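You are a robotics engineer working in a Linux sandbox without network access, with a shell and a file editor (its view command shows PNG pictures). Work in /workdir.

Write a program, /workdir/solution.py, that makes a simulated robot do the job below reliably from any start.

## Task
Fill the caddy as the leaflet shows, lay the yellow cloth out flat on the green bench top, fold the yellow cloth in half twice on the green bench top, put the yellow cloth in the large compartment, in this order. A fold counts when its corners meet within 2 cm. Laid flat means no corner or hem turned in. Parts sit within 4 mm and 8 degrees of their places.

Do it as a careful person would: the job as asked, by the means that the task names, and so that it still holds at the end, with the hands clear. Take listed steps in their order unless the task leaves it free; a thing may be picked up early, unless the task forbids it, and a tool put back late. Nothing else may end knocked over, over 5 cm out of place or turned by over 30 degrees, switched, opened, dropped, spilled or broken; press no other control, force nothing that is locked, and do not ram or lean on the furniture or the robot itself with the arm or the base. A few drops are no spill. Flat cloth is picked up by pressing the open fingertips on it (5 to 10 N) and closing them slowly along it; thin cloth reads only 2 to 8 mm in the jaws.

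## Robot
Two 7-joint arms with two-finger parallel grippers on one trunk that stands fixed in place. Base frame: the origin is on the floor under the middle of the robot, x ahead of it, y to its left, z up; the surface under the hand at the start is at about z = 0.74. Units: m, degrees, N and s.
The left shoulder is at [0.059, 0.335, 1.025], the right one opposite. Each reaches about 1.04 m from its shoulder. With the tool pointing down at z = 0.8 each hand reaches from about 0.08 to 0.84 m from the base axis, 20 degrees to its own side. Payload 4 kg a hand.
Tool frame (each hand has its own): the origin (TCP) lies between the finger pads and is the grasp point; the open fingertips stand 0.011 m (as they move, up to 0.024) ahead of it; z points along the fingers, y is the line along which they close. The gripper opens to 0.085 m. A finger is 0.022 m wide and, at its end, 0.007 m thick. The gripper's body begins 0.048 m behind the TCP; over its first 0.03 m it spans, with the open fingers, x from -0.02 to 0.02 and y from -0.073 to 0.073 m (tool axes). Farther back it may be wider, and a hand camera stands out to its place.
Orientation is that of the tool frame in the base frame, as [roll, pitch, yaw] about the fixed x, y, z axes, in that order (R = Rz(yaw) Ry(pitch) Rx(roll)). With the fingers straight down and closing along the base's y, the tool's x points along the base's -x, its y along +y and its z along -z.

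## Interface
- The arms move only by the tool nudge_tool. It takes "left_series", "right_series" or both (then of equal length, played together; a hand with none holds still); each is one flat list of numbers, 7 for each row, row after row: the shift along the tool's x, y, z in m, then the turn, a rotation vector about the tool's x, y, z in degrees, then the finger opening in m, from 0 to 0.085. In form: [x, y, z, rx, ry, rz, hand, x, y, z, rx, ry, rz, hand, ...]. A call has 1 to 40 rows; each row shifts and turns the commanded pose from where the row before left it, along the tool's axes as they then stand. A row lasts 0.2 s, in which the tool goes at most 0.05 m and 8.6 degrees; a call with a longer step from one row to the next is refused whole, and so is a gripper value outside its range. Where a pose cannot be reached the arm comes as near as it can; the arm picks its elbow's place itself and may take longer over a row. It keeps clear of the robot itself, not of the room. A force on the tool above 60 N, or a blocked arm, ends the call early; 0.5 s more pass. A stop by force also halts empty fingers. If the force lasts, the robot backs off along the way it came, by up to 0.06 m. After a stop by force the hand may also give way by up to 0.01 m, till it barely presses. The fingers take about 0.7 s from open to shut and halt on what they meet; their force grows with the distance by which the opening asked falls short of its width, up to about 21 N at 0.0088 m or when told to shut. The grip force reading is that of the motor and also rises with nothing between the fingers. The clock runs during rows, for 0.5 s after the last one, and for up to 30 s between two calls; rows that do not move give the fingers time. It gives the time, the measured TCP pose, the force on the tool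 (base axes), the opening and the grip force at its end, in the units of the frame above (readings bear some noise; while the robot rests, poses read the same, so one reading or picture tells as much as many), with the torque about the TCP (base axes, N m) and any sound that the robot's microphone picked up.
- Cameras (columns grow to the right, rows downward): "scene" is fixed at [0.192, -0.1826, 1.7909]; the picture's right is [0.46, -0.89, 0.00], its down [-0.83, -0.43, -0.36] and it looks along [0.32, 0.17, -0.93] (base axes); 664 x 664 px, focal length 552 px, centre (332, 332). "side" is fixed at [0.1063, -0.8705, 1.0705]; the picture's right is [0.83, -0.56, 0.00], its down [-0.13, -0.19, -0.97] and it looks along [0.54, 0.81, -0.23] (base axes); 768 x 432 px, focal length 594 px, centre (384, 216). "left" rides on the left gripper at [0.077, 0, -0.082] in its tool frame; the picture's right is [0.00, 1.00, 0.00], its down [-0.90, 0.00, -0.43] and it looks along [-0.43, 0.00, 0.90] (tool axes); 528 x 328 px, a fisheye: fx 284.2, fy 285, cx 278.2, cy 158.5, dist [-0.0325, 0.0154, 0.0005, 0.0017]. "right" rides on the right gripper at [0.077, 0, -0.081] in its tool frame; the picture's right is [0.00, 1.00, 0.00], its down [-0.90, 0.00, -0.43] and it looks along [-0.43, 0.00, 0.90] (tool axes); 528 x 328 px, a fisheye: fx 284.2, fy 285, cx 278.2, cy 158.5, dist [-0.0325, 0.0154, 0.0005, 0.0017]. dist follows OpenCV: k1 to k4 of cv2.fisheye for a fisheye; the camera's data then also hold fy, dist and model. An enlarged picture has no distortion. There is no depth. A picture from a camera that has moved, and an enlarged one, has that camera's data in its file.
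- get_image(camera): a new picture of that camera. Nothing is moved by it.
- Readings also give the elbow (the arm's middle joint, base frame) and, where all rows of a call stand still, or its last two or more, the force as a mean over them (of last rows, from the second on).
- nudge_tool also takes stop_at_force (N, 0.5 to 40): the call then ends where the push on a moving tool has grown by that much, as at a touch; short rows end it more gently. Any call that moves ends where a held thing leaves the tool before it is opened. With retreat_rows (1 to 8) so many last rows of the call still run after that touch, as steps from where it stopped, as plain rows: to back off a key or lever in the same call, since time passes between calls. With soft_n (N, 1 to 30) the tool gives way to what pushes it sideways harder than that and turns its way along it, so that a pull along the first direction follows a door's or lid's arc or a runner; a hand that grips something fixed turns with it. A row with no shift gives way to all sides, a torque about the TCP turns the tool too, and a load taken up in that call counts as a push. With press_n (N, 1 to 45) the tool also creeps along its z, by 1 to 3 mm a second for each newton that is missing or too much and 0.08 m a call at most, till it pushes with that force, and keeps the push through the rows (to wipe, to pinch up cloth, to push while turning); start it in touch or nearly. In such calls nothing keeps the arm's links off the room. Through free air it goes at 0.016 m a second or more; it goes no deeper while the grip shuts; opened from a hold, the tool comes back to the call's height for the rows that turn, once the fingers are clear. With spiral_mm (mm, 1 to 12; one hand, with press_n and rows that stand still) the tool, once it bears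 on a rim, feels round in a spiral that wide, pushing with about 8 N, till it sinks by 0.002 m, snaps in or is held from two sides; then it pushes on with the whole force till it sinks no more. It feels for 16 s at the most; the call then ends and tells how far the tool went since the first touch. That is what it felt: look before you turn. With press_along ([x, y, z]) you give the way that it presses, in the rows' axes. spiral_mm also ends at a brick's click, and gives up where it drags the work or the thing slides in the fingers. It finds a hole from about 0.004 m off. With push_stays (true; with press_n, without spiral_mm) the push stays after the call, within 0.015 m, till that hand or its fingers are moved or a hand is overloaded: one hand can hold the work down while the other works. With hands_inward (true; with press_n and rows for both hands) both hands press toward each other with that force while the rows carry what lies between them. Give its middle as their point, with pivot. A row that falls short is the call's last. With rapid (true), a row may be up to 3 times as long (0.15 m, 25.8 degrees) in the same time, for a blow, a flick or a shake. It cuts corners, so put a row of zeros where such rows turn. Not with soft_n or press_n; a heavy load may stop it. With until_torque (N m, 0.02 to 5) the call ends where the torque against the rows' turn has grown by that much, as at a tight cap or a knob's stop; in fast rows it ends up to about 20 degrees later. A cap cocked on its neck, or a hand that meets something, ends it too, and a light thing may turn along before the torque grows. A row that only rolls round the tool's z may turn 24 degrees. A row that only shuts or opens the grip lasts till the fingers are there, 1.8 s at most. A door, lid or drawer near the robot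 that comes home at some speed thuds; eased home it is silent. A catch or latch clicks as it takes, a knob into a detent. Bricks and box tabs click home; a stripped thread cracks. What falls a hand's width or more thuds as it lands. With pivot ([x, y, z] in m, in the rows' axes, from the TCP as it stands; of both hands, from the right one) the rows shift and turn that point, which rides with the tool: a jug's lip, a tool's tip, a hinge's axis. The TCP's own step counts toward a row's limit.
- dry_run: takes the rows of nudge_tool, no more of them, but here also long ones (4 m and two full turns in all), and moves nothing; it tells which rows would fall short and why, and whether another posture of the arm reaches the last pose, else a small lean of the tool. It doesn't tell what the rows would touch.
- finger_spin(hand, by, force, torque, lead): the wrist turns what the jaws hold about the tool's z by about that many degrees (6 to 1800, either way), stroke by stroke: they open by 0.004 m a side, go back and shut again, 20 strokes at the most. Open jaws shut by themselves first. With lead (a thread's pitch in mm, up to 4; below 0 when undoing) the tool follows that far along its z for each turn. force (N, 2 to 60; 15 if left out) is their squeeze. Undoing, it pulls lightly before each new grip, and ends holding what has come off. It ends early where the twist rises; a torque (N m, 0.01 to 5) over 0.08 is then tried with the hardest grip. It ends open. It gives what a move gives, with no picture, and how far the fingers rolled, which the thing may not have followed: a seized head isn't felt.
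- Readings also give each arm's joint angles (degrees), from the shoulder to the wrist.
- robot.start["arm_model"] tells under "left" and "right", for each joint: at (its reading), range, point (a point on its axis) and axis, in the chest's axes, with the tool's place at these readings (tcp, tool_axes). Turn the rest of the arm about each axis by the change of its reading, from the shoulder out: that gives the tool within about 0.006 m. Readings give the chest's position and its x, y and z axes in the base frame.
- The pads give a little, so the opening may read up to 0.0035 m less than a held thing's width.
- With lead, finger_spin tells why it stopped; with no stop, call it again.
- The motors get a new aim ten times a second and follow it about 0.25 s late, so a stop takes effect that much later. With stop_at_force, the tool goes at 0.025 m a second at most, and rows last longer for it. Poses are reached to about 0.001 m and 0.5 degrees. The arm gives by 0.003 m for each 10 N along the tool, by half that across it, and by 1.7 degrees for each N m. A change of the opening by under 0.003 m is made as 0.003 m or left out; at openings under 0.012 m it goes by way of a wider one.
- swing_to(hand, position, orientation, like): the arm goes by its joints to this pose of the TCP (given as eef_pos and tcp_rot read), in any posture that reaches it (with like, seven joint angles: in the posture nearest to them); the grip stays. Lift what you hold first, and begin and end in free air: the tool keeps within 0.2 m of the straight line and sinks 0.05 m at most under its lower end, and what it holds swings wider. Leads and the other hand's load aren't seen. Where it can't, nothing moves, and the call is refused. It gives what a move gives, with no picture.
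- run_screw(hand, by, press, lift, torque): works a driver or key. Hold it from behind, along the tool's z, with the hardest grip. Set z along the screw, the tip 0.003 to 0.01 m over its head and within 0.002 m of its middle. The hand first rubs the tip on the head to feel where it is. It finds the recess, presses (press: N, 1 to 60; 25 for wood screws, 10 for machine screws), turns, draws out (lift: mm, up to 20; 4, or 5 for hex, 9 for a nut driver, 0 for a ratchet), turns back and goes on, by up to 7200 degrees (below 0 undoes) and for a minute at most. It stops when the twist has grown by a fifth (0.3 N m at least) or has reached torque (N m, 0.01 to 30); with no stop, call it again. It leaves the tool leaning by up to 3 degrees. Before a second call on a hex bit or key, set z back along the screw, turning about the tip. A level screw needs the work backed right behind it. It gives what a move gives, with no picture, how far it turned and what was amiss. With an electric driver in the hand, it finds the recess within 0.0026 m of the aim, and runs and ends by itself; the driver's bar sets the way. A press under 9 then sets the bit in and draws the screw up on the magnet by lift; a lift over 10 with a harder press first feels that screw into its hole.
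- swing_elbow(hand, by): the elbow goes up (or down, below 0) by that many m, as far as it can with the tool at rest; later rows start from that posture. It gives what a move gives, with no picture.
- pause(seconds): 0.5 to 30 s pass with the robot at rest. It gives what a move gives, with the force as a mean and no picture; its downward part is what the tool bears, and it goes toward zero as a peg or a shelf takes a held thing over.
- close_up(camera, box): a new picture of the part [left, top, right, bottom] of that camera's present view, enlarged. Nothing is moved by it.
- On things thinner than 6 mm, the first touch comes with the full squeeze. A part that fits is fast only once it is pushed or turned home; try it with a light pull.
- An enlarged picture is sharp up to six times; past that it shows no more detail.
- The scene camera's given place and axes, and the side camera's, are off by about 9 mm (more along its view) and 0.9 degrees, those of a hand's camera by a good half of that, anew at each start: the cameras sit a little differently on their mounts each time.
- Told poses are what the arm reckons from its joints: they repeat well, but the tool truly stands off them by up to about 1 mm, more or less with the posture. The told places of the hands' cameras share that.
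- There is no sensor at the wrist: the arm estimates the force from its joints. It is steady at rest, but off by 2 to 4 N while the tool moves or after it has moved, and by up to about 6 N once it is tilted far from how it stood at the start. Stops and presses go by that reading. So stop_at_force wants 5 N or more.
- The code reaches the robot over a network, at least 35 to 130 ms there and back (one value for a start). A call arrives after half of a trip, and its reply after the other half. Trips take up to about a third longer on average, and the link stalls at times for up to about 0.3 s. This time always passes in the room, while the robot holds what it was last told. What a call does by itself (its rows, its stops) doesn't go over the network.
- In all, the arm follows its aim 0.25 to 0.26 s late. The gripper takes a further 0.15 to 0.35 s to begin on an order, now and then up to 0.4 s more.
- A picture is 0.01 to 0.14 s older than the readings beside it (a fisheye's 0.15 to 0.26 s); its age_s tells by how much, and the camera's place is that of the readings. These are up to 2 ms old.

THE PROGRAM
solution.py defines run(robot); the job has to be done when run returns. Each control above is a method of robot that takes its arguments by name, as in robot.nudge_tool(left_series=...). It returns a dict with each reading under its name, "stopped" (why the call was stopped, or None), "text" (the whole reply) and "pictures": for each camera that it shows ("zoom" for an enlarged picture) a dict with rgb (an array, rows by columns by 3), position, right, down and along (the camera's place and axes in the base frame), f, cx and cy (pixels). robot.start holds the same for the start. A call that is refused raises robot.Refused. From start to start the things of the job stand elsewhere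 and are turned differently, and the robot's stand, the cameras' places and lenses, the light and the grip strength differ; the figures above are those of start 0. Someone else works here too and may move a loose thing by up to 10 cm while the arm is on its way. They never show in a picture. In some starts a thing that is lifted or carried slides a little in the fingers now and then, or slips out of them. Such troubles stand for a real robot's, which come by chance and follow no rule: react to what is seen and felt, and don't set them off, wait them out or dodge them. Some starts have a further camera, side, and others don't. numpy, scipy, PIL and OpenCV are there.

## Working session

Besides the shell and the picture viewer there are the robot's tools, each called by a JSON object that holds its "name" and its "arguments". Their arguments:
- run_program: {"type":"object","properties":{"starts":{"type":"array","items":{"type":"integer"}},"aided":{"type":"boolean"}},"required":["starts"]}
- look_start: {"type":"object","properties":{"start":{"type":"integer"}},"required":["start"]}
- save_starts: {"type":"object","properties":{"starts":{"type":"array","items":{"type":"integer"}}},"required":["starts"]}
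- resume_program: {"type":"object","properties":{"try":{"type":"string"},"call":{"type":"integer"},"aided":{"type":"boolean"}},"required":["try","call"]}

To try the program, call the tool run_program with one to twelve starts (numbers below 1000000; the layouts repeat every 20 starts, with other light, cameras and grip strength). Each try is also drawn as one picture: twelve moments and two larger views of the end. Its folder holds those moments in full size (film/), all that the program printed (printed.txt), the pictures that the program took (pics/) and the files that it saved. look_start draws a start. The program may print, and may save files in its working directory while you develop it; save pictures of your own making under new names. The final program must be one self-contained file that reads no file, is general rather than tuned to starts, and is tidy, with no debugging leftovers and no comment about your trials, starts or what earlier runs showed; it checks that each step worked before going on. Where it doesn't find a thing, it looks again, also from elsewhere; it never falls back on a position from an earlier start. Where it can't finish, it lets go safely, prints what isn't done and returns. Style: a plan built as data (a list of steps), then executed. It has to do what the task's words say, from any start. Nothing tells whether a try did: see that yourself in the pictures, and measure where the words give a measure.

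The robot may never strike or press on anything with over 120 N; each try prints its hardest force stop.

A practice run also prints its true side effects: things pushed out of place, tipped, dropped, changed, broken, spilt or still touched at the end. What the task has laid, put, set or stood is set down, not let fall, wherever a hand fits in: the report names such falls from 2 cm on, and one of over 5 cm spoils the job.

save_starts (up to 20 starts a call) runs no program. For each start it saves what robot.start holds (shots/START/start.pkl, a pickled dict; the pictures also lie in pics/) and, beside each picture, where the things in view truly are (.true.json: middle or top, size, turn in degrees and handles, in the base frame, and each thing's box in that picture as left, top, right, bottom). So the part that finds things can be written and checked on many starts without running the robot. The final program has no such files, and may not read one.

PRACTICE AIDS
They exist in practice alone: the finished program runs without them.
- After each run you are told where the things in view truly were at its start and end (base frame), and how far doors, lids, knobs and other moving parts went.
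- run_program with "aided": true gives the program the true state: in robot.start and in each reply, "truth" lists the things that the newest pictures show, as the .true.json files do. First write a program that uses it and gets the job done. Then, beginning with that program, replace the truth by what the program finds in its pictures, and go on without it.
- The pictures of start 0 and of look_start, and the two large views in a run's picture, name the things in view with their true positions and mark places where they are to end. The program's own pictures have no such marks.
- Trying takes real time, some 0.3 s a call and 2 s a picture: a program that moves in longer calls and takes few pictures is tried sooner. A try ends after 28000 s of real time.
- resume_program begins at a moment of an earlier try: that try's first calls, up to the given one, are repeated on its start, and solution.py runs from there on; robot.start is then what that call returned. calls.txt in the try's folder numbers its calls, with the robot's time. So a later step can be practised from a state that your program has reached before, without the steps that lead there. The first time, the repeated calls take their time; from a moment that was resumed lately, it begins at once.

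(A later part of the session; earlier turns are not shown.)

```bash
cd /workdir/dev; sed -n 420,510p src/80_cloth.py; cat src/90_plan.py; cat src/70_sheet.py; cat c47.py; cat e47.py; cat e46.py
```

```text
            self.rig.play({arm: [(move.scoop(0.0, height, now)[arm], next_) for now, next_ in zip(openings, openings[2:])]})
        log('  lifted',[], [arm.width])
        if not self.holding(move):
            self.rig.grip({arm: 0.02}, 2)
            self.shake_off(move.over_nips(0.07), speed=0.1)
            raise Mishap("the fingers did not get hold of it")
        self.carry(move, [move.poses(stage) for stage in move.lay.course[1:]], speed=0.09, still=2)
        log('  laid',arm.width,arm.force)
        self.release(move)

    def fold_again(self):
        """Folds the doubled cloth from one end; a pinch from above would get the upper layer only."""
        whole = max(self.expect(2, slack=0.012).size[0], CLOTH_SIDE + 0.003)
        for _ in range(4):
            sheet = self.expect(2, slack=0.012)
            self.bench.sight_end(self.views, sheet.spot.xy)
            yaw = self.bench.left_end().yaw + wrap(sheet.spot.yaw - self.bench.left_end().yaw, 180)
            strip = Spot(sheet.spot.xy + (whole - sheet.size[0]) / 2 * toward(yaw), yaw)
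            log('  overhang',round(1000*self.bench.left_end().local(strip.place([CLOTH_SIDE / 2, 0.0]))[0],1),round(yaw,1),'true centre',(t:=truth('cloth')) and (1000*strip.local(t['own_corners'])).round().tolist())
            self.hand = np.sign(cross2(self.closed, toward(yaw)))
            move = self.plan_flip(strip)
            if move is not None:
                self.turn_over(move)
                self.closed = toward(yaw - 45 * self.hand)
                self.expect(4)
                return
            self.slide_to_end(strip)
        raise Spoilt("it does not come to lie at the bench's end")

    # ---- stowing

    def towing_lanes(self, start):
        """Lanes along the large compartment's diagonals to which the cloth can be towed from a point: (cost, Lay, lane)."""
        caddy, lanes = self.bench.caddy, []
        middle = caddy.place(COMPARTMENT[0])
        for turn, skew in itertools.product((45, 135, 225, 315), (0, 7, -7, 14, -14)):
            yaw = caddy.yaw + turn + skew
            lane = Spot(middle - 0.08 * toward(yaw), yaw)
            head = lane.place(STOW.course[0][:2])
            path = np.vstack([np.linspace(start, head, 10), np.linspace(head, middle, 5)])
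            room = min(self.bench.leaflet.gap(path).min() - 0.04, self.bench.inset(path).min())
            bend = abs(wrap(bearing(start - head) - yaw))
            if room > 0.02 and bend < 100:
                lanes.append((bend / 200 + abs(skew) / 80 + 6 * max(0.1 - room, 0), STOW, lane))
        return lanes

    def plan_tow(self, tip, inward):
        """The Tow that takes the folded cloth by its closed corner into the large compartment, or None."""
        nip = Nip(tip + 0.03 * inward, inward, slant=9 * self.hand, span=0.041, wad=(0.0025, 0.012), press=9)
        return self.planner.move((nip,), 0.0, lambda _: self.towing_lanes(nip.point), Tow)

    def quarter(self):
        """The twice folded cloth's Spot, which points from its closed corner to its open one, and the former's tip."""
        sheet = self.expect(4)
        inward = min((toward(sheet.spot.yaw + turn) for turn in (45, 135, 225, 315)), key=lambda way: way @ self.closed)
        tip = sheet.spot.place(np.sign(sheet.spot.local(sheet.spot.xy - inward)) * sheet.size / 2)
        self.closed = -inward
        return Spot(sheet.spot.xy, bearing(inward)), tip + inward * np.min((sheet.line - tip) @ inward)

    def slide_to_caddy(self):
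        """Slides the folded cloth to a clear place near the caddy and turns it with its closed corner ahead."""
        start, _ = self.quarter()
        grid = block(np.arange(0.25, 0.75, 0.025), np.arange(-0.35, 0.45, 0.025), [0.0])[:, :2]
        room = np.minimum(self.planner.room(grid), self.bench.inset(grid) + 0.02)
        berths = []
        for point, clear in zip(grid[room > 0.13], room[room > 0.13]):
            for cost, _, lane in sorted(self.towing_lanes(point), key=lambda lane: lane[0])[:1]:
                way = point - lane.place(STOW.course[0][:2])
                berths.append((cost + abs(length(way) - 0.17) + 3 * max(0.16 - clear, 0), Spot(point, bearing(way))))
        for _, berth in sorted(berths, key=lambda berth: berth[0])[:60:3]:
            if self.plan_tow(berth.place([-CLOTH_SIDE / np.sqrt(8), 0.0]), toward(berth.yaw)) is not None:
                move = self.plan_slide(replace(start, yaw=start.yaw + 45), replace(berth, yaw=berth.yaw + 45), (CLOTH_SIDE / 2,) * 2)
                if move is not None:
                    return self.slide(move)
        raise Spoilt("no hand can slide it toward the caddy")

    def stow(self):
        """Takes the folded cloth by its closed corner and tows it over the wall into the large compartment."""
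        self.place.sight_caddy()
        self.sheet = None
        spot, tip = self.quarter()
        move = self.plan_tow(tip, toward(spot.yaw))
        if move is None:
            self.slide_to_caddy()
            raise Mishap("it lay out of reach")
        self.perform(move)
        self.expect(4, CADDY_FLOOR, 0.006)
        if self.bench.compartment_room(self.outline(self.views, CADDY_TOP, 0.2, 0.002).line).min() < -0.004:
            raise Spoilt("it does not lie within the compartment")
# ---------------------------------------------------------------- the plan

class Job:
    """The robot at its bench, with the helpers that the steps of the plan call on."""

    def __init__(self, robot):
        self.place = Workplace(robot)

    @cached_property
    def filler(self):
        return Filler(self.place)

    @cached_property
    def folder(self):
        return Folder(self.place)


@dataclass(frozen=True)
class Step:
    name: str
    act: Callable
    goes: int = 1           # how often it is tried in a row


LAY_FLAT = Step("lay the cloth out flat", lambda job: job.folder.spread())
PLAN = [
    Step("look over the bench", lambda job: job.place.get_ready(), goes=2),
    *(Step(f"put the {part.name} in its place", lambda job, part=part: job.filler.fit(part)) for part in PARTS),
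    LAY_FLAT,
    Step("fold the cloth in half", lambda job: job.folder.fold_once(), goes=6),
    Step("fold the cloth in half again", lambda job: job.folder.fold_again(), goes=4),
    Step("slide the cloth toward the caddy", lambda job: job.folder.slide_to_caddy(), goes=4),
    Step("put the cloth in the large compartment", lambda job: job.folder.stow(), goes=6),
    Step("take the hands clear", lambda job: job.place.retire()),
]
FRESH_STARTS = 3


def carry_out(job, step):
    for _ in range(step.goes):
        try:
            return step.act(job)
        except Mishap as mishap:
            print(f"{step.name}: {mishap}")
            log('MISHAP',step.name,mishap)
            job.place.retire()
    raise Trouble("it went amiss time and again")


def run(robot):
    robot=Spy(robot)
    job, index, fresh_starts = Job(robot), 0, 0
    try:
        while index < len(PLAN):
            try:
                log('STEP',PLAN[index].name,robot.n)
                carry_out(job, PLAN[index])
                index += 1
            except Spoilt as reason:
                print(f"{PLAN[index].name}: {reason}")
                log('SPOILT',reason)
                fresh_starts += 1
                if fresh_starts > FRESH_STARTS:
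                    raise Trouble("the cloth came out wrong time and again") from reason
                index = PLAN.index(LAY_FLAT)
        log('DONE')
    except (Trouble, robot.Refused) as trouble:
        log('TROUBLE',trouble)
        print(f"Stopped: {trouble}. Not done: " + "; ".join(step.name for step in PLAN[index:]))
        job.place.retire()
    except Exception:
        import traceback; log(traceback.format_exc())
    finally: save_shots()
# ---------------------------------------------------------------- the cloth as it is seen

CLOTH_SIDE = 0.293
STEP = 0.001


@dataclass(frozen=True)
class Corner:
    """A bend of the outline; `trust` is the chance that it is one of the cloth's own corners."""
    index: int
    tip: np.ndarray
    inward: np.ndarray
    angle: float
    trust: float


@dataclass(frozen=True)
class Lack:
    """A point that the cloth should reach and does not, by `depth`; `inward` leads from it to the cloth.

    It is `ruffled` where shadows tell that what is turned in lies on top.
    """
    point: np.ndarray
    inward: np.ndarray
    depth: float
    ruffled: bool


class Sheet:
    """The cloth's outline, as points one STEP apart that run anticlockwise."""

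    def __init__(self, chart, line):
        self.chart = chart
        line = ndimage.gaussian_filter1d(line, 1.2, axis=0, mode="wrap")
        line = line if np.sum(cross2(line, np.roll(line, -1, 0))) > 0 else line[::-1]
        run = np.concatenate([[0.0], np.cumsum(length(np.diff(line, axis=0)))])
        self.line = np.stack([np.interp(np.arange(0, run[-1], STEP), run, values) for values in line.T], -1)
        self.patch = Patch(chart, chart.filled(self.line))
        self.cover = area(self.line) / CLOTH_SIDE ** 2
        self.spot, self.size = bounding(self.line)
        self.unseen = self.line[chart.read(chart.gaps(~chart.seen), self.line) < 0.003]
        self.corners = self.find_corners()

    def stretch(self, index, first, last):
        """The points from `first` to `last` metres along the outline, counted from an index."""
        steps = np.linspace(first, last, int(abs(last - first) / STEP) + 1) / STEP
        return self.line[(index + np.int32(np.round(steps))) % len(self.line)]

    def angles(self, reach):
        """The inner angle at each point, taken this far to both sides."""
        ahead, behind = (np.roll(self.line, way * int(reach / STEP), 0) - self.line for way in (-1, 1))
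        return np.degrees(np.arctan2(cross2(ahead, behind), np.sum(ahead * behind, -1))) % 360

    def find_corners(self):
        angles = {reach: self.angles(reach / 1000) for reach in (4, 8, 9, 28, 45)}
        sharp = angles[9] + angles[28]
        peaks = np.flatnonzero((sharp == ndimage.minimum_filter1d(sharp, 41, mode="wrap")) & (angles[28] < 145))
        corners = []
        for index in peaks:
            sides = [self.stretch(index, way * 0.004, way * 0.03) for way in (1, -1)]
            inward = unit(sum(unit(side[-1] - side[0]) for side in sides))
            tip = self.line[index] - 0.0015 * inward
            misshapen = (0.04 * max(angles[45][index] - 95, 0) + 0.04 * max(angles[4][index] - 95, 0)
                         + 0.145 * max(88 - angles[8][index], 0))
            trust = 1 / (1 + np.exp(misshapen + self.roundness(index, tip)))
            corners.append(Corner(index, tip, inward, angles[28][index], float(trust)))
        return corners

    @cached_property
    def shading(self):
        """The cloth's brightness and how steeply that changes, unmixed with what lies around it."""
        inner = np.float32(self.patch.gaps + 1.0 < -0.002)
        fine, coarse = (cv2.GaussianBlur(self.chart.light * inner, (0, 0), blur)
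                        / (cv2.GaussianBlur(inner, (0, 0), blur) + 1e-3) for blur in (1.0, 2.0))
        return fine, np.hypot(*np.gradient(coarse))

    def near(self, point, radius, inset):
        """Points round a point that lie this far within the outline."""
        disc = block(*[np.arange(-radius, radius, 0.002)] * 2, [0.0])[:, :2]
        return point + disc[(length(disc) < radius) & (self.patch.gap(point + disc) < -inset)]

    def roundness(self, index, tip):
        """The log odds that a corner is made by a fold, which darkens and shines toward its edge, and not by two hems."""
        (light, slope), chart = self.shading, self.chart
        shade, sheen = [], []
        for way in (1, -1):
            edge = self.stretch(index, way * 0.004, way * 0.026)
            inward = way * across(unit(edge[-1] - edge[0]))
            shade.append(abs(np.mean(chart.read(light, edge + 0.0025 * inward) - chart.read(light, edge + 0.007 * inward))))
            sheen.append(np.mean(chart.read(chart.blue, edge + 0.002 * inward) - chart.read(chart.blue, edge + 0.006 * inward)))
        near = self.near(tip, 0.036, 0.0025)
        wavy = np.sqrt(np.mean(chart.read(slope, near) ** 2)) if len(near) else 1.0
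        return 7.0 + np.log([max(shade) + 0.01, max(*sheen, 0.0) + 0.02, wavy + 0.002]) @ (0.7, 1.36, 0.86)

    def straight(self, corner, way):
        """How far the outline runs on from a corner before it bends off."""
        points = self.stretch(corner.index, 0.0, way * 1.1 * CLOTH_SIDE)
        onward = np.sum(unit(points[35:-20] - points[0]) * unit(points[55:] - points[35:-20]), -1)
        return STEP * (45 + np.argmax(np.append(onward < 0.9, True)))

    def hem_point(self, corner, way, run):
        """A point of the hem this far from a corner, and the way into the cloth there."""
        edge = self.stretch(corner.index, way * (run - 0.015), way * (run + 0.005))
        return edge[-6], way * across(unit(edge[-1] - edge[0]))

    def fitted(self, size):
        """The Spot of the rectangle of this size that holds the outline and follows most of it."""
        def misses(x):
            gaps = spot_of(x).gap(self.line[::3], size)
            return np.where(gaps > 0, 2 * gaps, gaps)
        start = [*self.spot.xy, np.radians(self.spot.yaw)]
        return spot_of(least_squares(misses, start, loss="soft_l1", f_scale=0.002, x_scale=0.01).x)

    def lacks(self, size):
        """Where the outline falls short of a rectangle's of this size, the worst place first."""
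        tips = self.fitted(size).place(np.multiply(size, [(-0.5, -0.5), (0.5, -0.5), (0.5, 0.5), (-0.5, 0.5)]))
        sides = list(zip(tips, np.roll(tips, -1, 0)))
        points = np.vstack([np.linspace(start, end, 20, endpoint=False) for start, end in sides])
        inwards = [toward(bearing(end - start) + (90 if k else 45)) for start, end in sides for k in range(20)]
        depths, nearest = cKDTree(self.line).query(points)
        depths *= self.patch.gap(points) > 0
        lacks = []
        for k in np.argsort(-depths - 0.003 * (np.arange(80) % 20 == 0)):
            if all(length(points[k] - lack.point) > 0.1 for lack in lacks):
                inward = unit(self.line[nearest[k]] - points[k] + 0.008 * inwards[k])
                near = self.near(self.line[nearest[k]], 0.04, 0.002)
                ruffled = len(near) > 0 and np.percentile(self.chart.read(self.shading[1], near), 97) > 0.016
                lacks.append(Lack(points[k], inward, float(depths[k]), ruffled))
        return lacks
def report(robot,tag,lane):
    robot.get_image(camera='scene'); t=truth('cloth'); c=np.array(t['own_corners']); q=np.int32(np.round(1000*np.c_[lane.local(c),c[:,2]-BENCH]))
    log(tag,q.tolist(),'xy',int(max(length((p-r)[:2]) for p in q for r in q)),'3d',int(max(length(p-r) for p in q for r in q)),'top',round(1000*(t['top_z']-BENCH)),'shot',len(SHOTS))
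def second(trail=0.0,lag=0,flat=1.0,h=0.024,roll=58):
    st=[]
    for a in range(20,161,20):
        side=trail*np.interp(a,(0,60,120,160,180),(0,0.3,1,0.6,0))
        r=np.sqrt(FLAP**2-side**2)
        st.append((FLAP+r*toward(a)[0],side,0.004+flat*r*toward(a)[1],0,max(-45,min(a-90-lag,roll))))
    return Lay(FLAP,CLOTH_SIDE/2,face=-1,lift=0.014,course=((2*FLAP,0,0.012,0,-45),*st,(0,0,h,0,roll)))
def grab(F,move):
    arm, span, height = move.holds[0].arm, move.holds[0].nip.span, move.lay.course[0][2]
    F.run(*move.approach(), speed=0.1, still=1); F.run(move.scoop(0.0, height, span), speed=0.06, still=2)
    openings = [span, span, *np.linspace(span, 0.0, 9), 0.0, 0.0, 0.0, 0.0]
    F.rig.play({arm: [(move.scoop(0.0, height, now)[arm], next_) for now, next_ in zip(openings, openings[2:])]})
def ungrab(F,move):
    arm, span, height = move.holds[0].arm, move.holds[0].nip.span, move.lay.course[0][2]
    openings = [0,0, *np.linspace(0.0,span, 7), span,span]
    F.rig.play({arm: [(move.scoop(0.0, height, now)[arm], next_) for now, next_ in zip(openings, openings[2:])]})
    for p in move.approach()[::-1]: F.shake_off(p,speed=0.08)
def to_end(F):
    whole = max(F.expect(2, slack=0.012).size[0], CLOTH_SIDE + 0.003)
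    for _ in range(3):
        sheet = F.expect(2, slack=0.012); F.bench.sight_end(F.views, sheet.spot.xy)
        yaw = F.bench.left_end().yaw + wrap(sheet.spot.yaw - F.bench.left_end().yaw, 180)
        strip = Spot(sheet.spot.xy + (whole - sheet.size[0]) / 2 * toward(yaw), yaw)
        F.hand = np.sign(cross2(F.closed, toward(yaw)))
        if F.plan_flip(strip): return strip
        F.slide_to_end(strip)
@exp
def run(robot):
    global ASIDE
    place=prep(robot,'154'); F=Folder(place); F.where=Spot(np.array([0.53,0.1]),90.0)
    F.fold_once(); strip=to_end(F); ref=replace(strip,xy=strip.place([-FLAP,0])); first=True
    trials=[(0.03,[dict(),dict(trail=-0.025*F.hand),dict(lag=30)]),(0.018,[dict(),dict(lag=30)]),(0.04,[dict(trail=-0.035*F.hand),dict(flat=0.65),dict(flat=0.65,trail=-0.03*F.hand)])]
    for ASIDE,vs in trials:
        move=F.plan_flip(strip)
        if first: F.come_over(move.over_nips(0.07),0.06)
        first=False
        grab(F,move); report(robot,'aside %s gripped w %s'%(ASIDE,move.holds[0].arm.width),ref)
        for v in vs:
            m=replace(move,lay=second(**v))
            F.run(*[m.poses(s) for s in m.lay.course[1:]],speed=0.09,still=2); report(robot,'  down %s'%v,ref); robot.get_image(camera='left')
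            if v is trials[-1][1][-1]: break
            F.run(*[move.poses(s) for s in move.lay.course[-2::-1]],speed=0.12,still=2); report(robot,'     back',ref)
        else: ungrab(F,move)
    F.release(m); report(robot,'released',ref); F.see()
def report(robot,tag,lane):
    robot.get_image(camera='scene'); t=truth('cloth'); c=np.array(t['own_corners']); q=np.int32(np.round(1000*np.c_[lane.local(c),c[:,2]-BENCH]))
    log(tag,q.tolist(),'xy',int(max(length((p-r)[:2]) for p in q for r in q)),'3d',int(max(length(p-r) for p in q for r in q)),'top',round(1000*(t['top_z']-BENCH)))
def watch_flip(robot,F):
    rel,car=F.release,F.carry
    def carry(m,keys,**k):
        if isinstance(m,Flip): report(robot,'gripped',m.lane); robot.get_image(camera='left')
        car(m,keys,**k)
    def release(m):
        if isinstance(m,Flip): report(robot,'down',m.lane); robot.get_image(camera='left')
        rel(m)
        if isinstance(m,Flip): robot.get_image(camera='left'); report(robot,'released',m.lane)
    F.release,F.carry=release,carry
@exp
def run(robot):
    place=prep(robot,'154'); F=Folder(place); F.where=Spot(np.array([0.53,0.1]),90.0)
    watch_flip(robot,F)
    F.fold_once(); log('STEP fold the cloth in half again',robot.n); F.fold_again()
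```

```bash
cd /workdir/dev; cat src/10_motion.py
```

```text
"""Fill a shoe care caddy, then spread, fold and stow its cloth, with two arms."""
import itertools
from dataclasses import dataclass, field, replace
from functools import cached_property
from typing import Callable

import cv2
import numpy as np
from scipy import ndimage
from scipy.optimize import least_squares, minimize
from scipy.spatial import cKDTree
from scipy.spatial.transform import Rotation

SIDES = ("left", "right")
UP = np.array([0.0, 0.0, 1.0])
BENCH = 0.74
WIDE_OPEN = 0.085


class Trouble(Exception):
    """A step cannot go on as planned."""


class Mishap(Exception):
    """Something went amiss that a fresh look and another go can mend."""


# ---------------------------------------------------------------- geometry

def unit(vector):
    vector = np.asarray(vector, float)
    return vector / (np.linalg.norm(vector, axis=-1, keepdims=True) + 1e-12)


def length(vector):
    return np.linalg.norm(vector, axis=-1)


def wrap(angle, period=360.0):
    return (angle + period / 2) % period - period / 2


def bearing(vector):
    return float(np.degrees(np.arctan2(vector[1], vector[0])))


def toward(angle):
    return np.array([np.cos(np.radians(angle)), np.sin(np.radians(angle))])


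def across(vector):
    """The vector turned a quarter turn to the left."""
    vector = np.asarray(vector)
    return np.stack([-vector[..., 1], vector[..., 0]], -1)


def cross2(a, b):
    return a[..., 0] * b[..., 1] - a[..., 1] * b[..., 0]


def at_height(points, z):
    points = np.asarray(points, float)[..., :2]
    return np.concatenate([points, np.broadcast_to(z, points.shape[:-1])[..., None]], -1)


def spin(angle):
    c, s = toward(angle)
    return np.array([[c, -s, 0.0], [s, c, 0.0], [0.0, 0.0, 1.0]])


def turn_matrix(rotvec):
    return cv2.Rodrigues(np.asarray(rotvec, float))[0]


def turn_vector(matrix):
    return Rotation.from_matrix(matrix).as_rotvec()


def block(xs, ys, zs):
    """The corners of a box."""
    return np.array(list(itertools.product(xs, ys, zs)))


@dataclass(frozen=True)
class Spot:
    """A place and a turn on the level."""
    xy: np.ndarray
    yaw: float = 0.0

    def place(self, points):
        points = np.asarray(points, float)
        size = points.shape[-1]
        return points @ spin(self.yaw)[:size, :size].T + at_height(self.xy, 0.0)[:size]

    def local(self, points):
        return (np.asarray(points)[..., :2] - self.xy) @ spin(self.yaw)[:2, :2]

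    def gap(self, points, size):
        """How far points lie outside a rectangle of this size that stands here."""
        over = np.abs(self.local(points)) - np.asarray(size[:2]) / 2
        return length(np.maximum(over, 0.0)) + np.minimum(over.max(-1), 0.0)


FINGERS_DOWN = np.diag([-1.0, 1.0, -1.0])


@dataclass(frozen=True)
class Pose:
    """A tool pose: the hand's camera looks along `heading`; `lean` tips the tool about the base's x and y."""
    pos: np.ndarray
    heading: float = 0.0
    lean: np.ndarray = field(default_factory=lambda: np.zeros(2))

    @property
    def axes(self):
        return turn_matrix(np.radians([*self.lean, 0.0])) @ spin(self.heading) @ FINGERS_DOWN

    @staticmethod
    def from_axes(pos, axes):
        pivot = np.cross(-UP, axes[:, 2])
        lean = unit(pivot) * np.arctan2(length(pivot), -axes[2, 2])
        upright = turn_matrix(-lean) @ axes
        return Pose(np.array(pos, float), bearing(-upright[:, 0]), np.degrees(lean[:2]))

    def shifted(self, shift):
        return replace(self, pos=self.pos + shift)

    def at(self, z):
        return replace(self, pos=at_height(self.pos, z))

    def blend(self, other, share):
        return Pose(self.pos + share * (other.pos - self.pos),
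                    self.heading + share * (other.heading - self.heading),
                    self.lean + share * (other.lean - self.lean))


def lean_toward(direction, angle):
    """The lean that swings the fingertips toward a level direction."""
    return -across(unit(np.asarray(direction)[:2])) * angle


def fingertip(opening):
    """How far the fingertips stand ahead of the TCP."""
    return np.sqrt(0.0605 ** 2 - (opening / 2 - 0.0052) ** 2) - 0.0367


# Balls (x, y, z, radius in the tool frame) that stand for the fingers, the gripper, its camera and the wrist.
HAND_BALLS = np.array([(0, 0.025, 0, 0.025), (0, -0.025, 0, 0.025), (0, 0.04, -0.05, 0.035), (0, -0.04, -0.05, 0.035),
                       (0, 0, -0.11, 0.05), (0.077, 0, -0.095, 0.035), (0, 0, -0.22, 0.09)])


def with_tips_at(point, heading, lean=np.zeros(2), opening=0.0):
    """The pose that has the point midway between the fingertips."""
    pose = Pose(np.asarray(point, float), heading, lean)
    return pose.shifted(-fingertip(opening) * pose.axes[:, 2])


# ---------------------------------------------------------------- arms

class Arm:
    """One arm's kinematics, its commanded pose and its latest readings."""

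    ELBOW_CHOICES = (-30, -10, -50, 10, -70, 30)

    def __init__(self, side, start):
        self.side = side
        self.sign = 1.0 if side == "left" else -1.0
        model = start["arm_model"][side]
        chest, origin = np.array(start["chest axes"]).T, np.array(start["chest position"])
        self.reference = np.radians(model["at"])
        self.limits = np.radians(model["range"])
        self.points = np.array(model["point"]) @ chest.T + origin
        self.pivots = unit(np.array(model["axis"]) @ chest.T)
        self.tcp = chest @ model["tcp"] + origin
        self.tool = Rotation.from_matrix(chest @ np.array(model["tool_axes"]).T).as_matrix()
        tip, self.straight_axes, joints, _ = self.forward(np.zeros(7))
        self.shoulder = at_height(joints[0], joints[1][2])
        self.links = np.diff([joints[1][2], joints[3][2], joints[5][2], tip[2]])
        self.room = lambda pose: 1.0
        self.take_readings(start)
        self.aim = self.pose
        self.opening = min(self.width, WIDE_OPEN)

    def take_readings(self, reply):
        axes = Rotation.from_euler("xyz", reply[f"{self.side}_tcp_rot"], degrees=True).as_matrix()
        self.pose = Pose.from_axes(reply[f"{self.side}_eef_pos"], axes)
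        self.joints = np.radians(reply[f"{self.side}_joint angles"])
        self.width = reply[f"{self.side}_grip_width"]
        self.force = np.array(reply.get(f"{self.side}_mean force", reply[f"{self.side}_contact_force"]))

    def forward(self, joints):
        turn, shift, points, pivots = np.eye(3), np.zeros(3), [], []
        for angle, point, pivot in zip(joints - self.reference, self.points, self.pivots):
            points.append(turn @ point + shift)
            pivots.append(turn @ pivot)
            step = turn_matrix(pivot * angle)
            shift = shift + turn @ (point - step @ point)
            turn = turn @ step
        return turn @ self.tcp + shift, turn @ self.tool, np.array(points), np.array(pivots)

    def settle(self, joints, pose):
        """The nearest joint angles that give the pose, or None."""
        goal = pose.axes
        for _ in range(12):
            tip, axes, points, pivots = self.forward(joints)
            error = np.concatenate([pose.pos - tip, 0.3 * cv2.Rodrigues(goal @ axes.T)[0].ravel()])
            if length(error) < 3e-4:
                return joints
            jacobian = np.vstack([np.cross(pivots, tip - points).T, 0.3 * pivots.T])
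            step = jacobian.T @ np.linalg.solve(jacobian @ jacobian.T + 1e-5 * np.eye(6), error)
            joints = joints + step * min(1.0, 0.4 / np.abs(step).max())
        return None

    def margin(self, joints):
        """Degrees left to the nearest joint limit."""
        return float(np.degrees(np.minimum(joints - self.limits[:, 0], self.limits[:, 1] - joints).min()))

    def posture_with(self, pose, elbow):
        """Joint angles for a pose with the third joint at about `elbow` degrees, or None."""
        upper, fore, hand = self.links
        reach = pose.pos - hand * pose.axes[:, 2] - self.shoulder
        bend = (reach @ reach - upper ** 2 - fore ** 2) / (2 * upper * fore)
        if abs(bend) > 0.995:
            return None
        q3, q4 = np.radians(elbow), np.arccos(bend)
        out, aside, along = fore * np.sin(q4) * np.cos(q3), fore * np.sin(q4) * np.sin(q3), upper + fore * bend
        if abs(reach[2]) > np.hypot(out, along):
            return None
        q2 = np.arccos(reach[2] / np.hypot(out, along)) - np.arctan2(out, along)
        ahead = out * np.cos(q2) + along * np.sin(q2)
        q1 = np.arctan2(aside, ahead) - self.sign * np.arctan2(reach[1], reach[0])
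        joints = np.array([q1, q2, q3, q4, 0.0, 0.0, 0.0])
        wrist = self.straight_axes @ self.forward(joints)[1].T @ pose.axes @ self.straight_axes.T
        joints[4:] = (self.sign * np.arctan2(wrist[1, 2], wrist[0, 2]), np.arccos(np.clip(wrist[2, 2], -1, 1)),
                      self.sign * np.arctan2(wrist[2, 1], -wrist[2, 0]))
        return self.settle(joints, pose)

    def posture(self, pose, margin=8.0):
        """Comfortable joint angles for a pose that is clear of the room, or None."""
        if self.room(pose) < 0.004:
            return None
        for elbow in self.ELBOW_CHOICES:
            joints = self.posture_with(pose, elbow)
            if joints is not None and self.margin(joints) >= margin:
                return joints
        return None

    def follow(self, joints, poses, margin=3.0):
        """The joint angles after running through the poses, or None where a joint runs out."""
        for pose in poses:
            joints = self.settle(joints, pose)
            if joints is None or self.margin(joints) < margin:
                return None
        return joints

    def wind(self, joints, start, goal, short=False):
        """The goal with its heading unwrapped for a straight move from start, and the joints there."""
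        least = wrap(goal.heading - start.heading)
        for change in (least,) if short else (least, least - np.copysign(360.0, least)):
            end = replace(goal, heading=start.heading + change)
            count = 1 + int(max(length(end.pos - start.pos) / 0.08, abs(change) / 30,
                                length(end.lean - start.lean) / 20))
            poses = [start.blend(end, (k + 1) / count) for k in range(count)]
            reached = self.follow(joints, poses, min(3.0, self.margin(joints)))
            if reached is not None and min(map(self.room, poses)) > min(0.0, self.room(start) - 0.002):
                return end, reached
        return None, None

    def run_through(self, route):
        """The joint angles after going along these straight legs from where the arm is, or None."""
        pose, joints = self.aim, self.joints
        for goal in route:
            pose, joints = self.wind(joints, pose, goal)
            if pose is None:
                return None
        return joints

    def can_run(self, route):
        return self.run_through(route) is not None

    def arrival(self, goal, height, otherwise):
        """The joint angles with which the arm would get to a goal by one of its routes."""
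        return next((joints for route in self.routes(goal, height) if (joints := self.run_through(route)) is not None),
                    otherwise)

    @property
    def strained(self):
        """Whether the elbow or the wrist has wandered far from its comfortable posture."""
        return abs(np.degrees(self.joints[2]) - self.ELBOW_CHOICES[0]) > 38 or abs(np.degrees(self.joints[4])) > 100

    def spare_reach(self, wrists):
        """How far places of the wrist lie within its reach."""
        distance = length(wrists - self.shoulder)
        return np.minimum(self.links[:2].sum() - distance, distance - 0.29)

    def around(self, azimuth, radius, z):
        return at_height(self.shoulder[:2] + radius * toward(azimuth), z)

    def raised(self, pose, height):
        """The pose at this height or more, drawn toward the middle of the arm's range as far as its reach needs."""
        pose = pose.at(max(pose.pos[2], height))
        middle = Pose(self.around(bearing(pose.pos - self.shoulder), 0.5, pose.pos[2]), pose.heading)
        options = (pose.blend(middle, share) for share in (0.0, 0.1, 0.2, 0.4, 0.7))
        return next((option for option in options if self.posture(option) is not None), middle)

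    def routes(self, goal, height):
        """Ways to a goal that cross over at this height or more, the plainest first."""
        start = self.aim
        up, over = self.raised(start, height), self.raised(goal, height)
        yield [up, over, goal]
        azimuth = np.mean([bearing(pose.pos - self.shoulder) for pose in (start, goal)])
        middle = self.around(azimuth, 0.5, max(height, min(up.pos[2], over.pos[2])))
        for heading in (start.heading, goal.heading, self.sign * 140):
            yield [up, Pose(middle, heading), over, goal]
        for share in (0.5, 0.0):
            yield [replace(up, lean=up.lean * share), Pose(middle, self.sign * 140), over, goal]


def eased(count):
    """Shares of a move after each of its rows, starting and ending gently."""
    ramp = np.arange(1, count + 1)
    speed = np.minimum(np.minimum(ramp, ramp[::-1]) / 2.5, 1.0)
    return np.cumsum(speed) / speed.sum()


def rows_needed(start, goal, speed):
    steps = max(length(goal.pos - start.pos) / (0.2 * speed),
                (abs(goal.heading - start.heading) + length(goal.lean - start.lean)) / 8.0)
    return next(n for n in itertools.count(max(1, int(steps))) if np.diff(eased(n), prepend=0).max() * steps <= 1)


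def as_rows(start, track):
    """The rows of a series that lead from a pose through [(pose, opening), ...]."""
    rows = []
    for pose, opening in track:
        axes = start.axes
        rows += [*(axes.T @ (pose.pos - start.pos)), *np.degrees(turn_vector(axes.T @ pose.axes)),
                 min(max(opening, 0.0), WIDE_OPEN)]
        start = pose
    return [round(float(value), 6) for value in rows]


def let_slip(stopped):
    """Whether a move was stopped because something left the fingers."""
    return bool(stopped) and "left the tool" in stopped


class Rig:
    """The robot's controls, in base-frame poses."""

    def __init__(self, robot):
        self.robot = robot
        self.arms = {side: Arm(side, robot.start) for side in SIDES}
        self.left, self.right = self.arms["left"], self.arms["right"]

    def other(self, arm):
        return self.right if arm is self.left else self.left

    def call(self, control, **arguments):
        try:
            reply = getattr(self.robot, control)(**arguments)
        except self.robot.Refused as refusal:
            for arm in self.arms.values():
                arm.aim = arm.pose
            raise Mishap(f"a move was refused ({refusal})") from refusal
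        for arm in self.arms.values():
            arm.take_readings(reply)
        return reply

    def rest(self, seconds=0.5):
        self.call("pause", seconds=seconds)

    def play(self, tracks, **options):
        """Runs {arm: [(pose, opening), ...]} row by row; returns why it stopped, or None."""
        total = len(next(iter(tracks.values())))
        size = int(np.ceil(total / np.ceil(total / 40)))
        for first in range(0, total, size):
            series = {}
            for arm, track in tracks.items():
                series[f"{arm.side}_series"] = as_rows(arm.aim, track[first:first + size])
                arm.aim, arm.opening = track[first:first + size][-1]
            stopped = self.call("nudge_tool", **series, **options)["stopped"]
            for arm in tracks:
                off = np.degrees(length(turn_vector(arm.aim.axes.T @ arm.pose.axes)))
                if stopped or "press_n" in options or length(arm.aim.pos - arm.pose.pos) > 0.008 or off > 3:
                    arm.aim = arm.pose
            if stopped:
                return stopped
        return None

    def gets_through(self, keys):
        """Whether the robot itself sees nothing against running the hands through [{arm: pose}, ...]."""
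        series = {f"{arm.side}_series": as_rows(arm.aim, [(poses[arm], 0.0) for poses in keys]) for arm in keys[0]}
        try:
            log('  dry',t:=self.robot.dry_run(**series)["text"]); return "fall short" not in t
            return "fall short" not in self.robot.dry_run(**series)["text"]
        except self.robot.Refused:
            log('  dry refused')
            return True

    def move(self, routes, speed=0.2, openings=None, still=0, short=False, **options):
        """Moves {arm: [poses]} along straight legs, the arms in step; returns why it stopped, or None.

        Unless `short`, a hand turns the long way round where its wrist needs that.
        """
        openings = {arm: (openings or {}).get(arm, arm.opening) for arm in routes}
        tracks = {arm: [] for arm in routes}
        last = {arm: (arm.aim, arm.joints) for arm in routes}
        for goals in zip(*routes.values()):
            legs = {}
            for arm, goal in zip(routes, goals):
                start, joints = last[arm]
                last[arm] = arm.wind(joints, start, goal, short)
                if last[arm][0] is None:
                    log('  unreachable?',arm.side,goal.pos,round(goal.heading),goal.lean.round())
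                    last[arm] = replace(goal, heading=start.heading + wrap(goal.heading - start.heading)), joints
                legs[arm] = (start, last[arm][0])
            count = max(rows_needed(start, goal, speed) for start, goal in legs.values())
            for arm, (start, goal) in legs.items():
                tracks[arm] += [(start.blend(goal, share), openings[arm]) for share in eased(count)]
        for track in tracks.values():
            track += track[-1:] * still
        return self.play(tracks, **options)

    def go(self, arm, *poses, opening=None, **options):
        return self.move({arm: poses}, openings=None if opening is None else {arm: opening}, **options)

    def grip(self, openings, rows=1):
        """Changes the openings {arm: opening} in so many rows, with the tools at rest."""
        self.play({arm: [(arm.aim, value) for value in np.linspace(arm.opening, opening, rows + 1)[1:]]
                   for arm, opening in openings.items()})

    def feel(self, arm, goal, expected):
        """Moves toward a goal till the tool touches; a touch above the height expected is felt for once more."""
        for _ in range(2):
            touched = self.go(arm, goal, speed=0.03, stop_at_force=7)
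            if not touched or arm.pose.pos[2] < expected + 0.002:
                break
        return bool(touched)

    def bear_down(self, arm, poses, newtons):
        """Runs through poses, one a row, while pressing straight down."""
        down = [float(value) for value in -arm.aim.axes[2]]
        self.play({arm: [(pose, arm.opening) for pose in poses]}, press_n=newtons, press_along=down)

    def swing(self, arm, pose, joints):
        """Goes by the joints to a pose, in the posture given."""
        angles = Rotation.from_matrix(pose.axes).as_euler("xyz", degrees=True)
        reply = self.call("swing_to", hand=arm.side, position=[float(v) for v in pose.pos],
                          orientation=[float(v) for v in angles], like=[float(v) for v in np.degrees(joints)])
        arm.aim = arm.pose if reply["stopped"] or length(arm.pose.pos - pose.pos) > 0.008 else pose
        return reply["stopped"]

    def travel(self, arm, goal, height, **options):
        """Rises to a height, crosses over and comes down to the goal."""
        route = next(filter(arm.can_run, arm.routes(goal, height)), None)
        if route is None:
            raise Mishap(f"the {arm.side} arm finds no way to {np.round(goal.pos, 3)}")
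        return self.go(arm, *route, **options)

    def trim(self, arm, goal):
        """Takes out what the measured pose is off from the goal."""
        for _ in range(3):
            shift, turn = goal.pos - arm.pose.pos, goal.axes @ arm.pose.axes.T
            if length(shift) < 4e-4 and length(turn_vector(turn)) < np.radians(0.15):
                break
            aim = Pose.from_axes(arm.aim.pos + 0.8 * shift, turn_matrix(0.8 * turn_vector(turn)) @ arm.aim.axes)
            self.play({arm: [(aim, arm.opening)] * 2})
```

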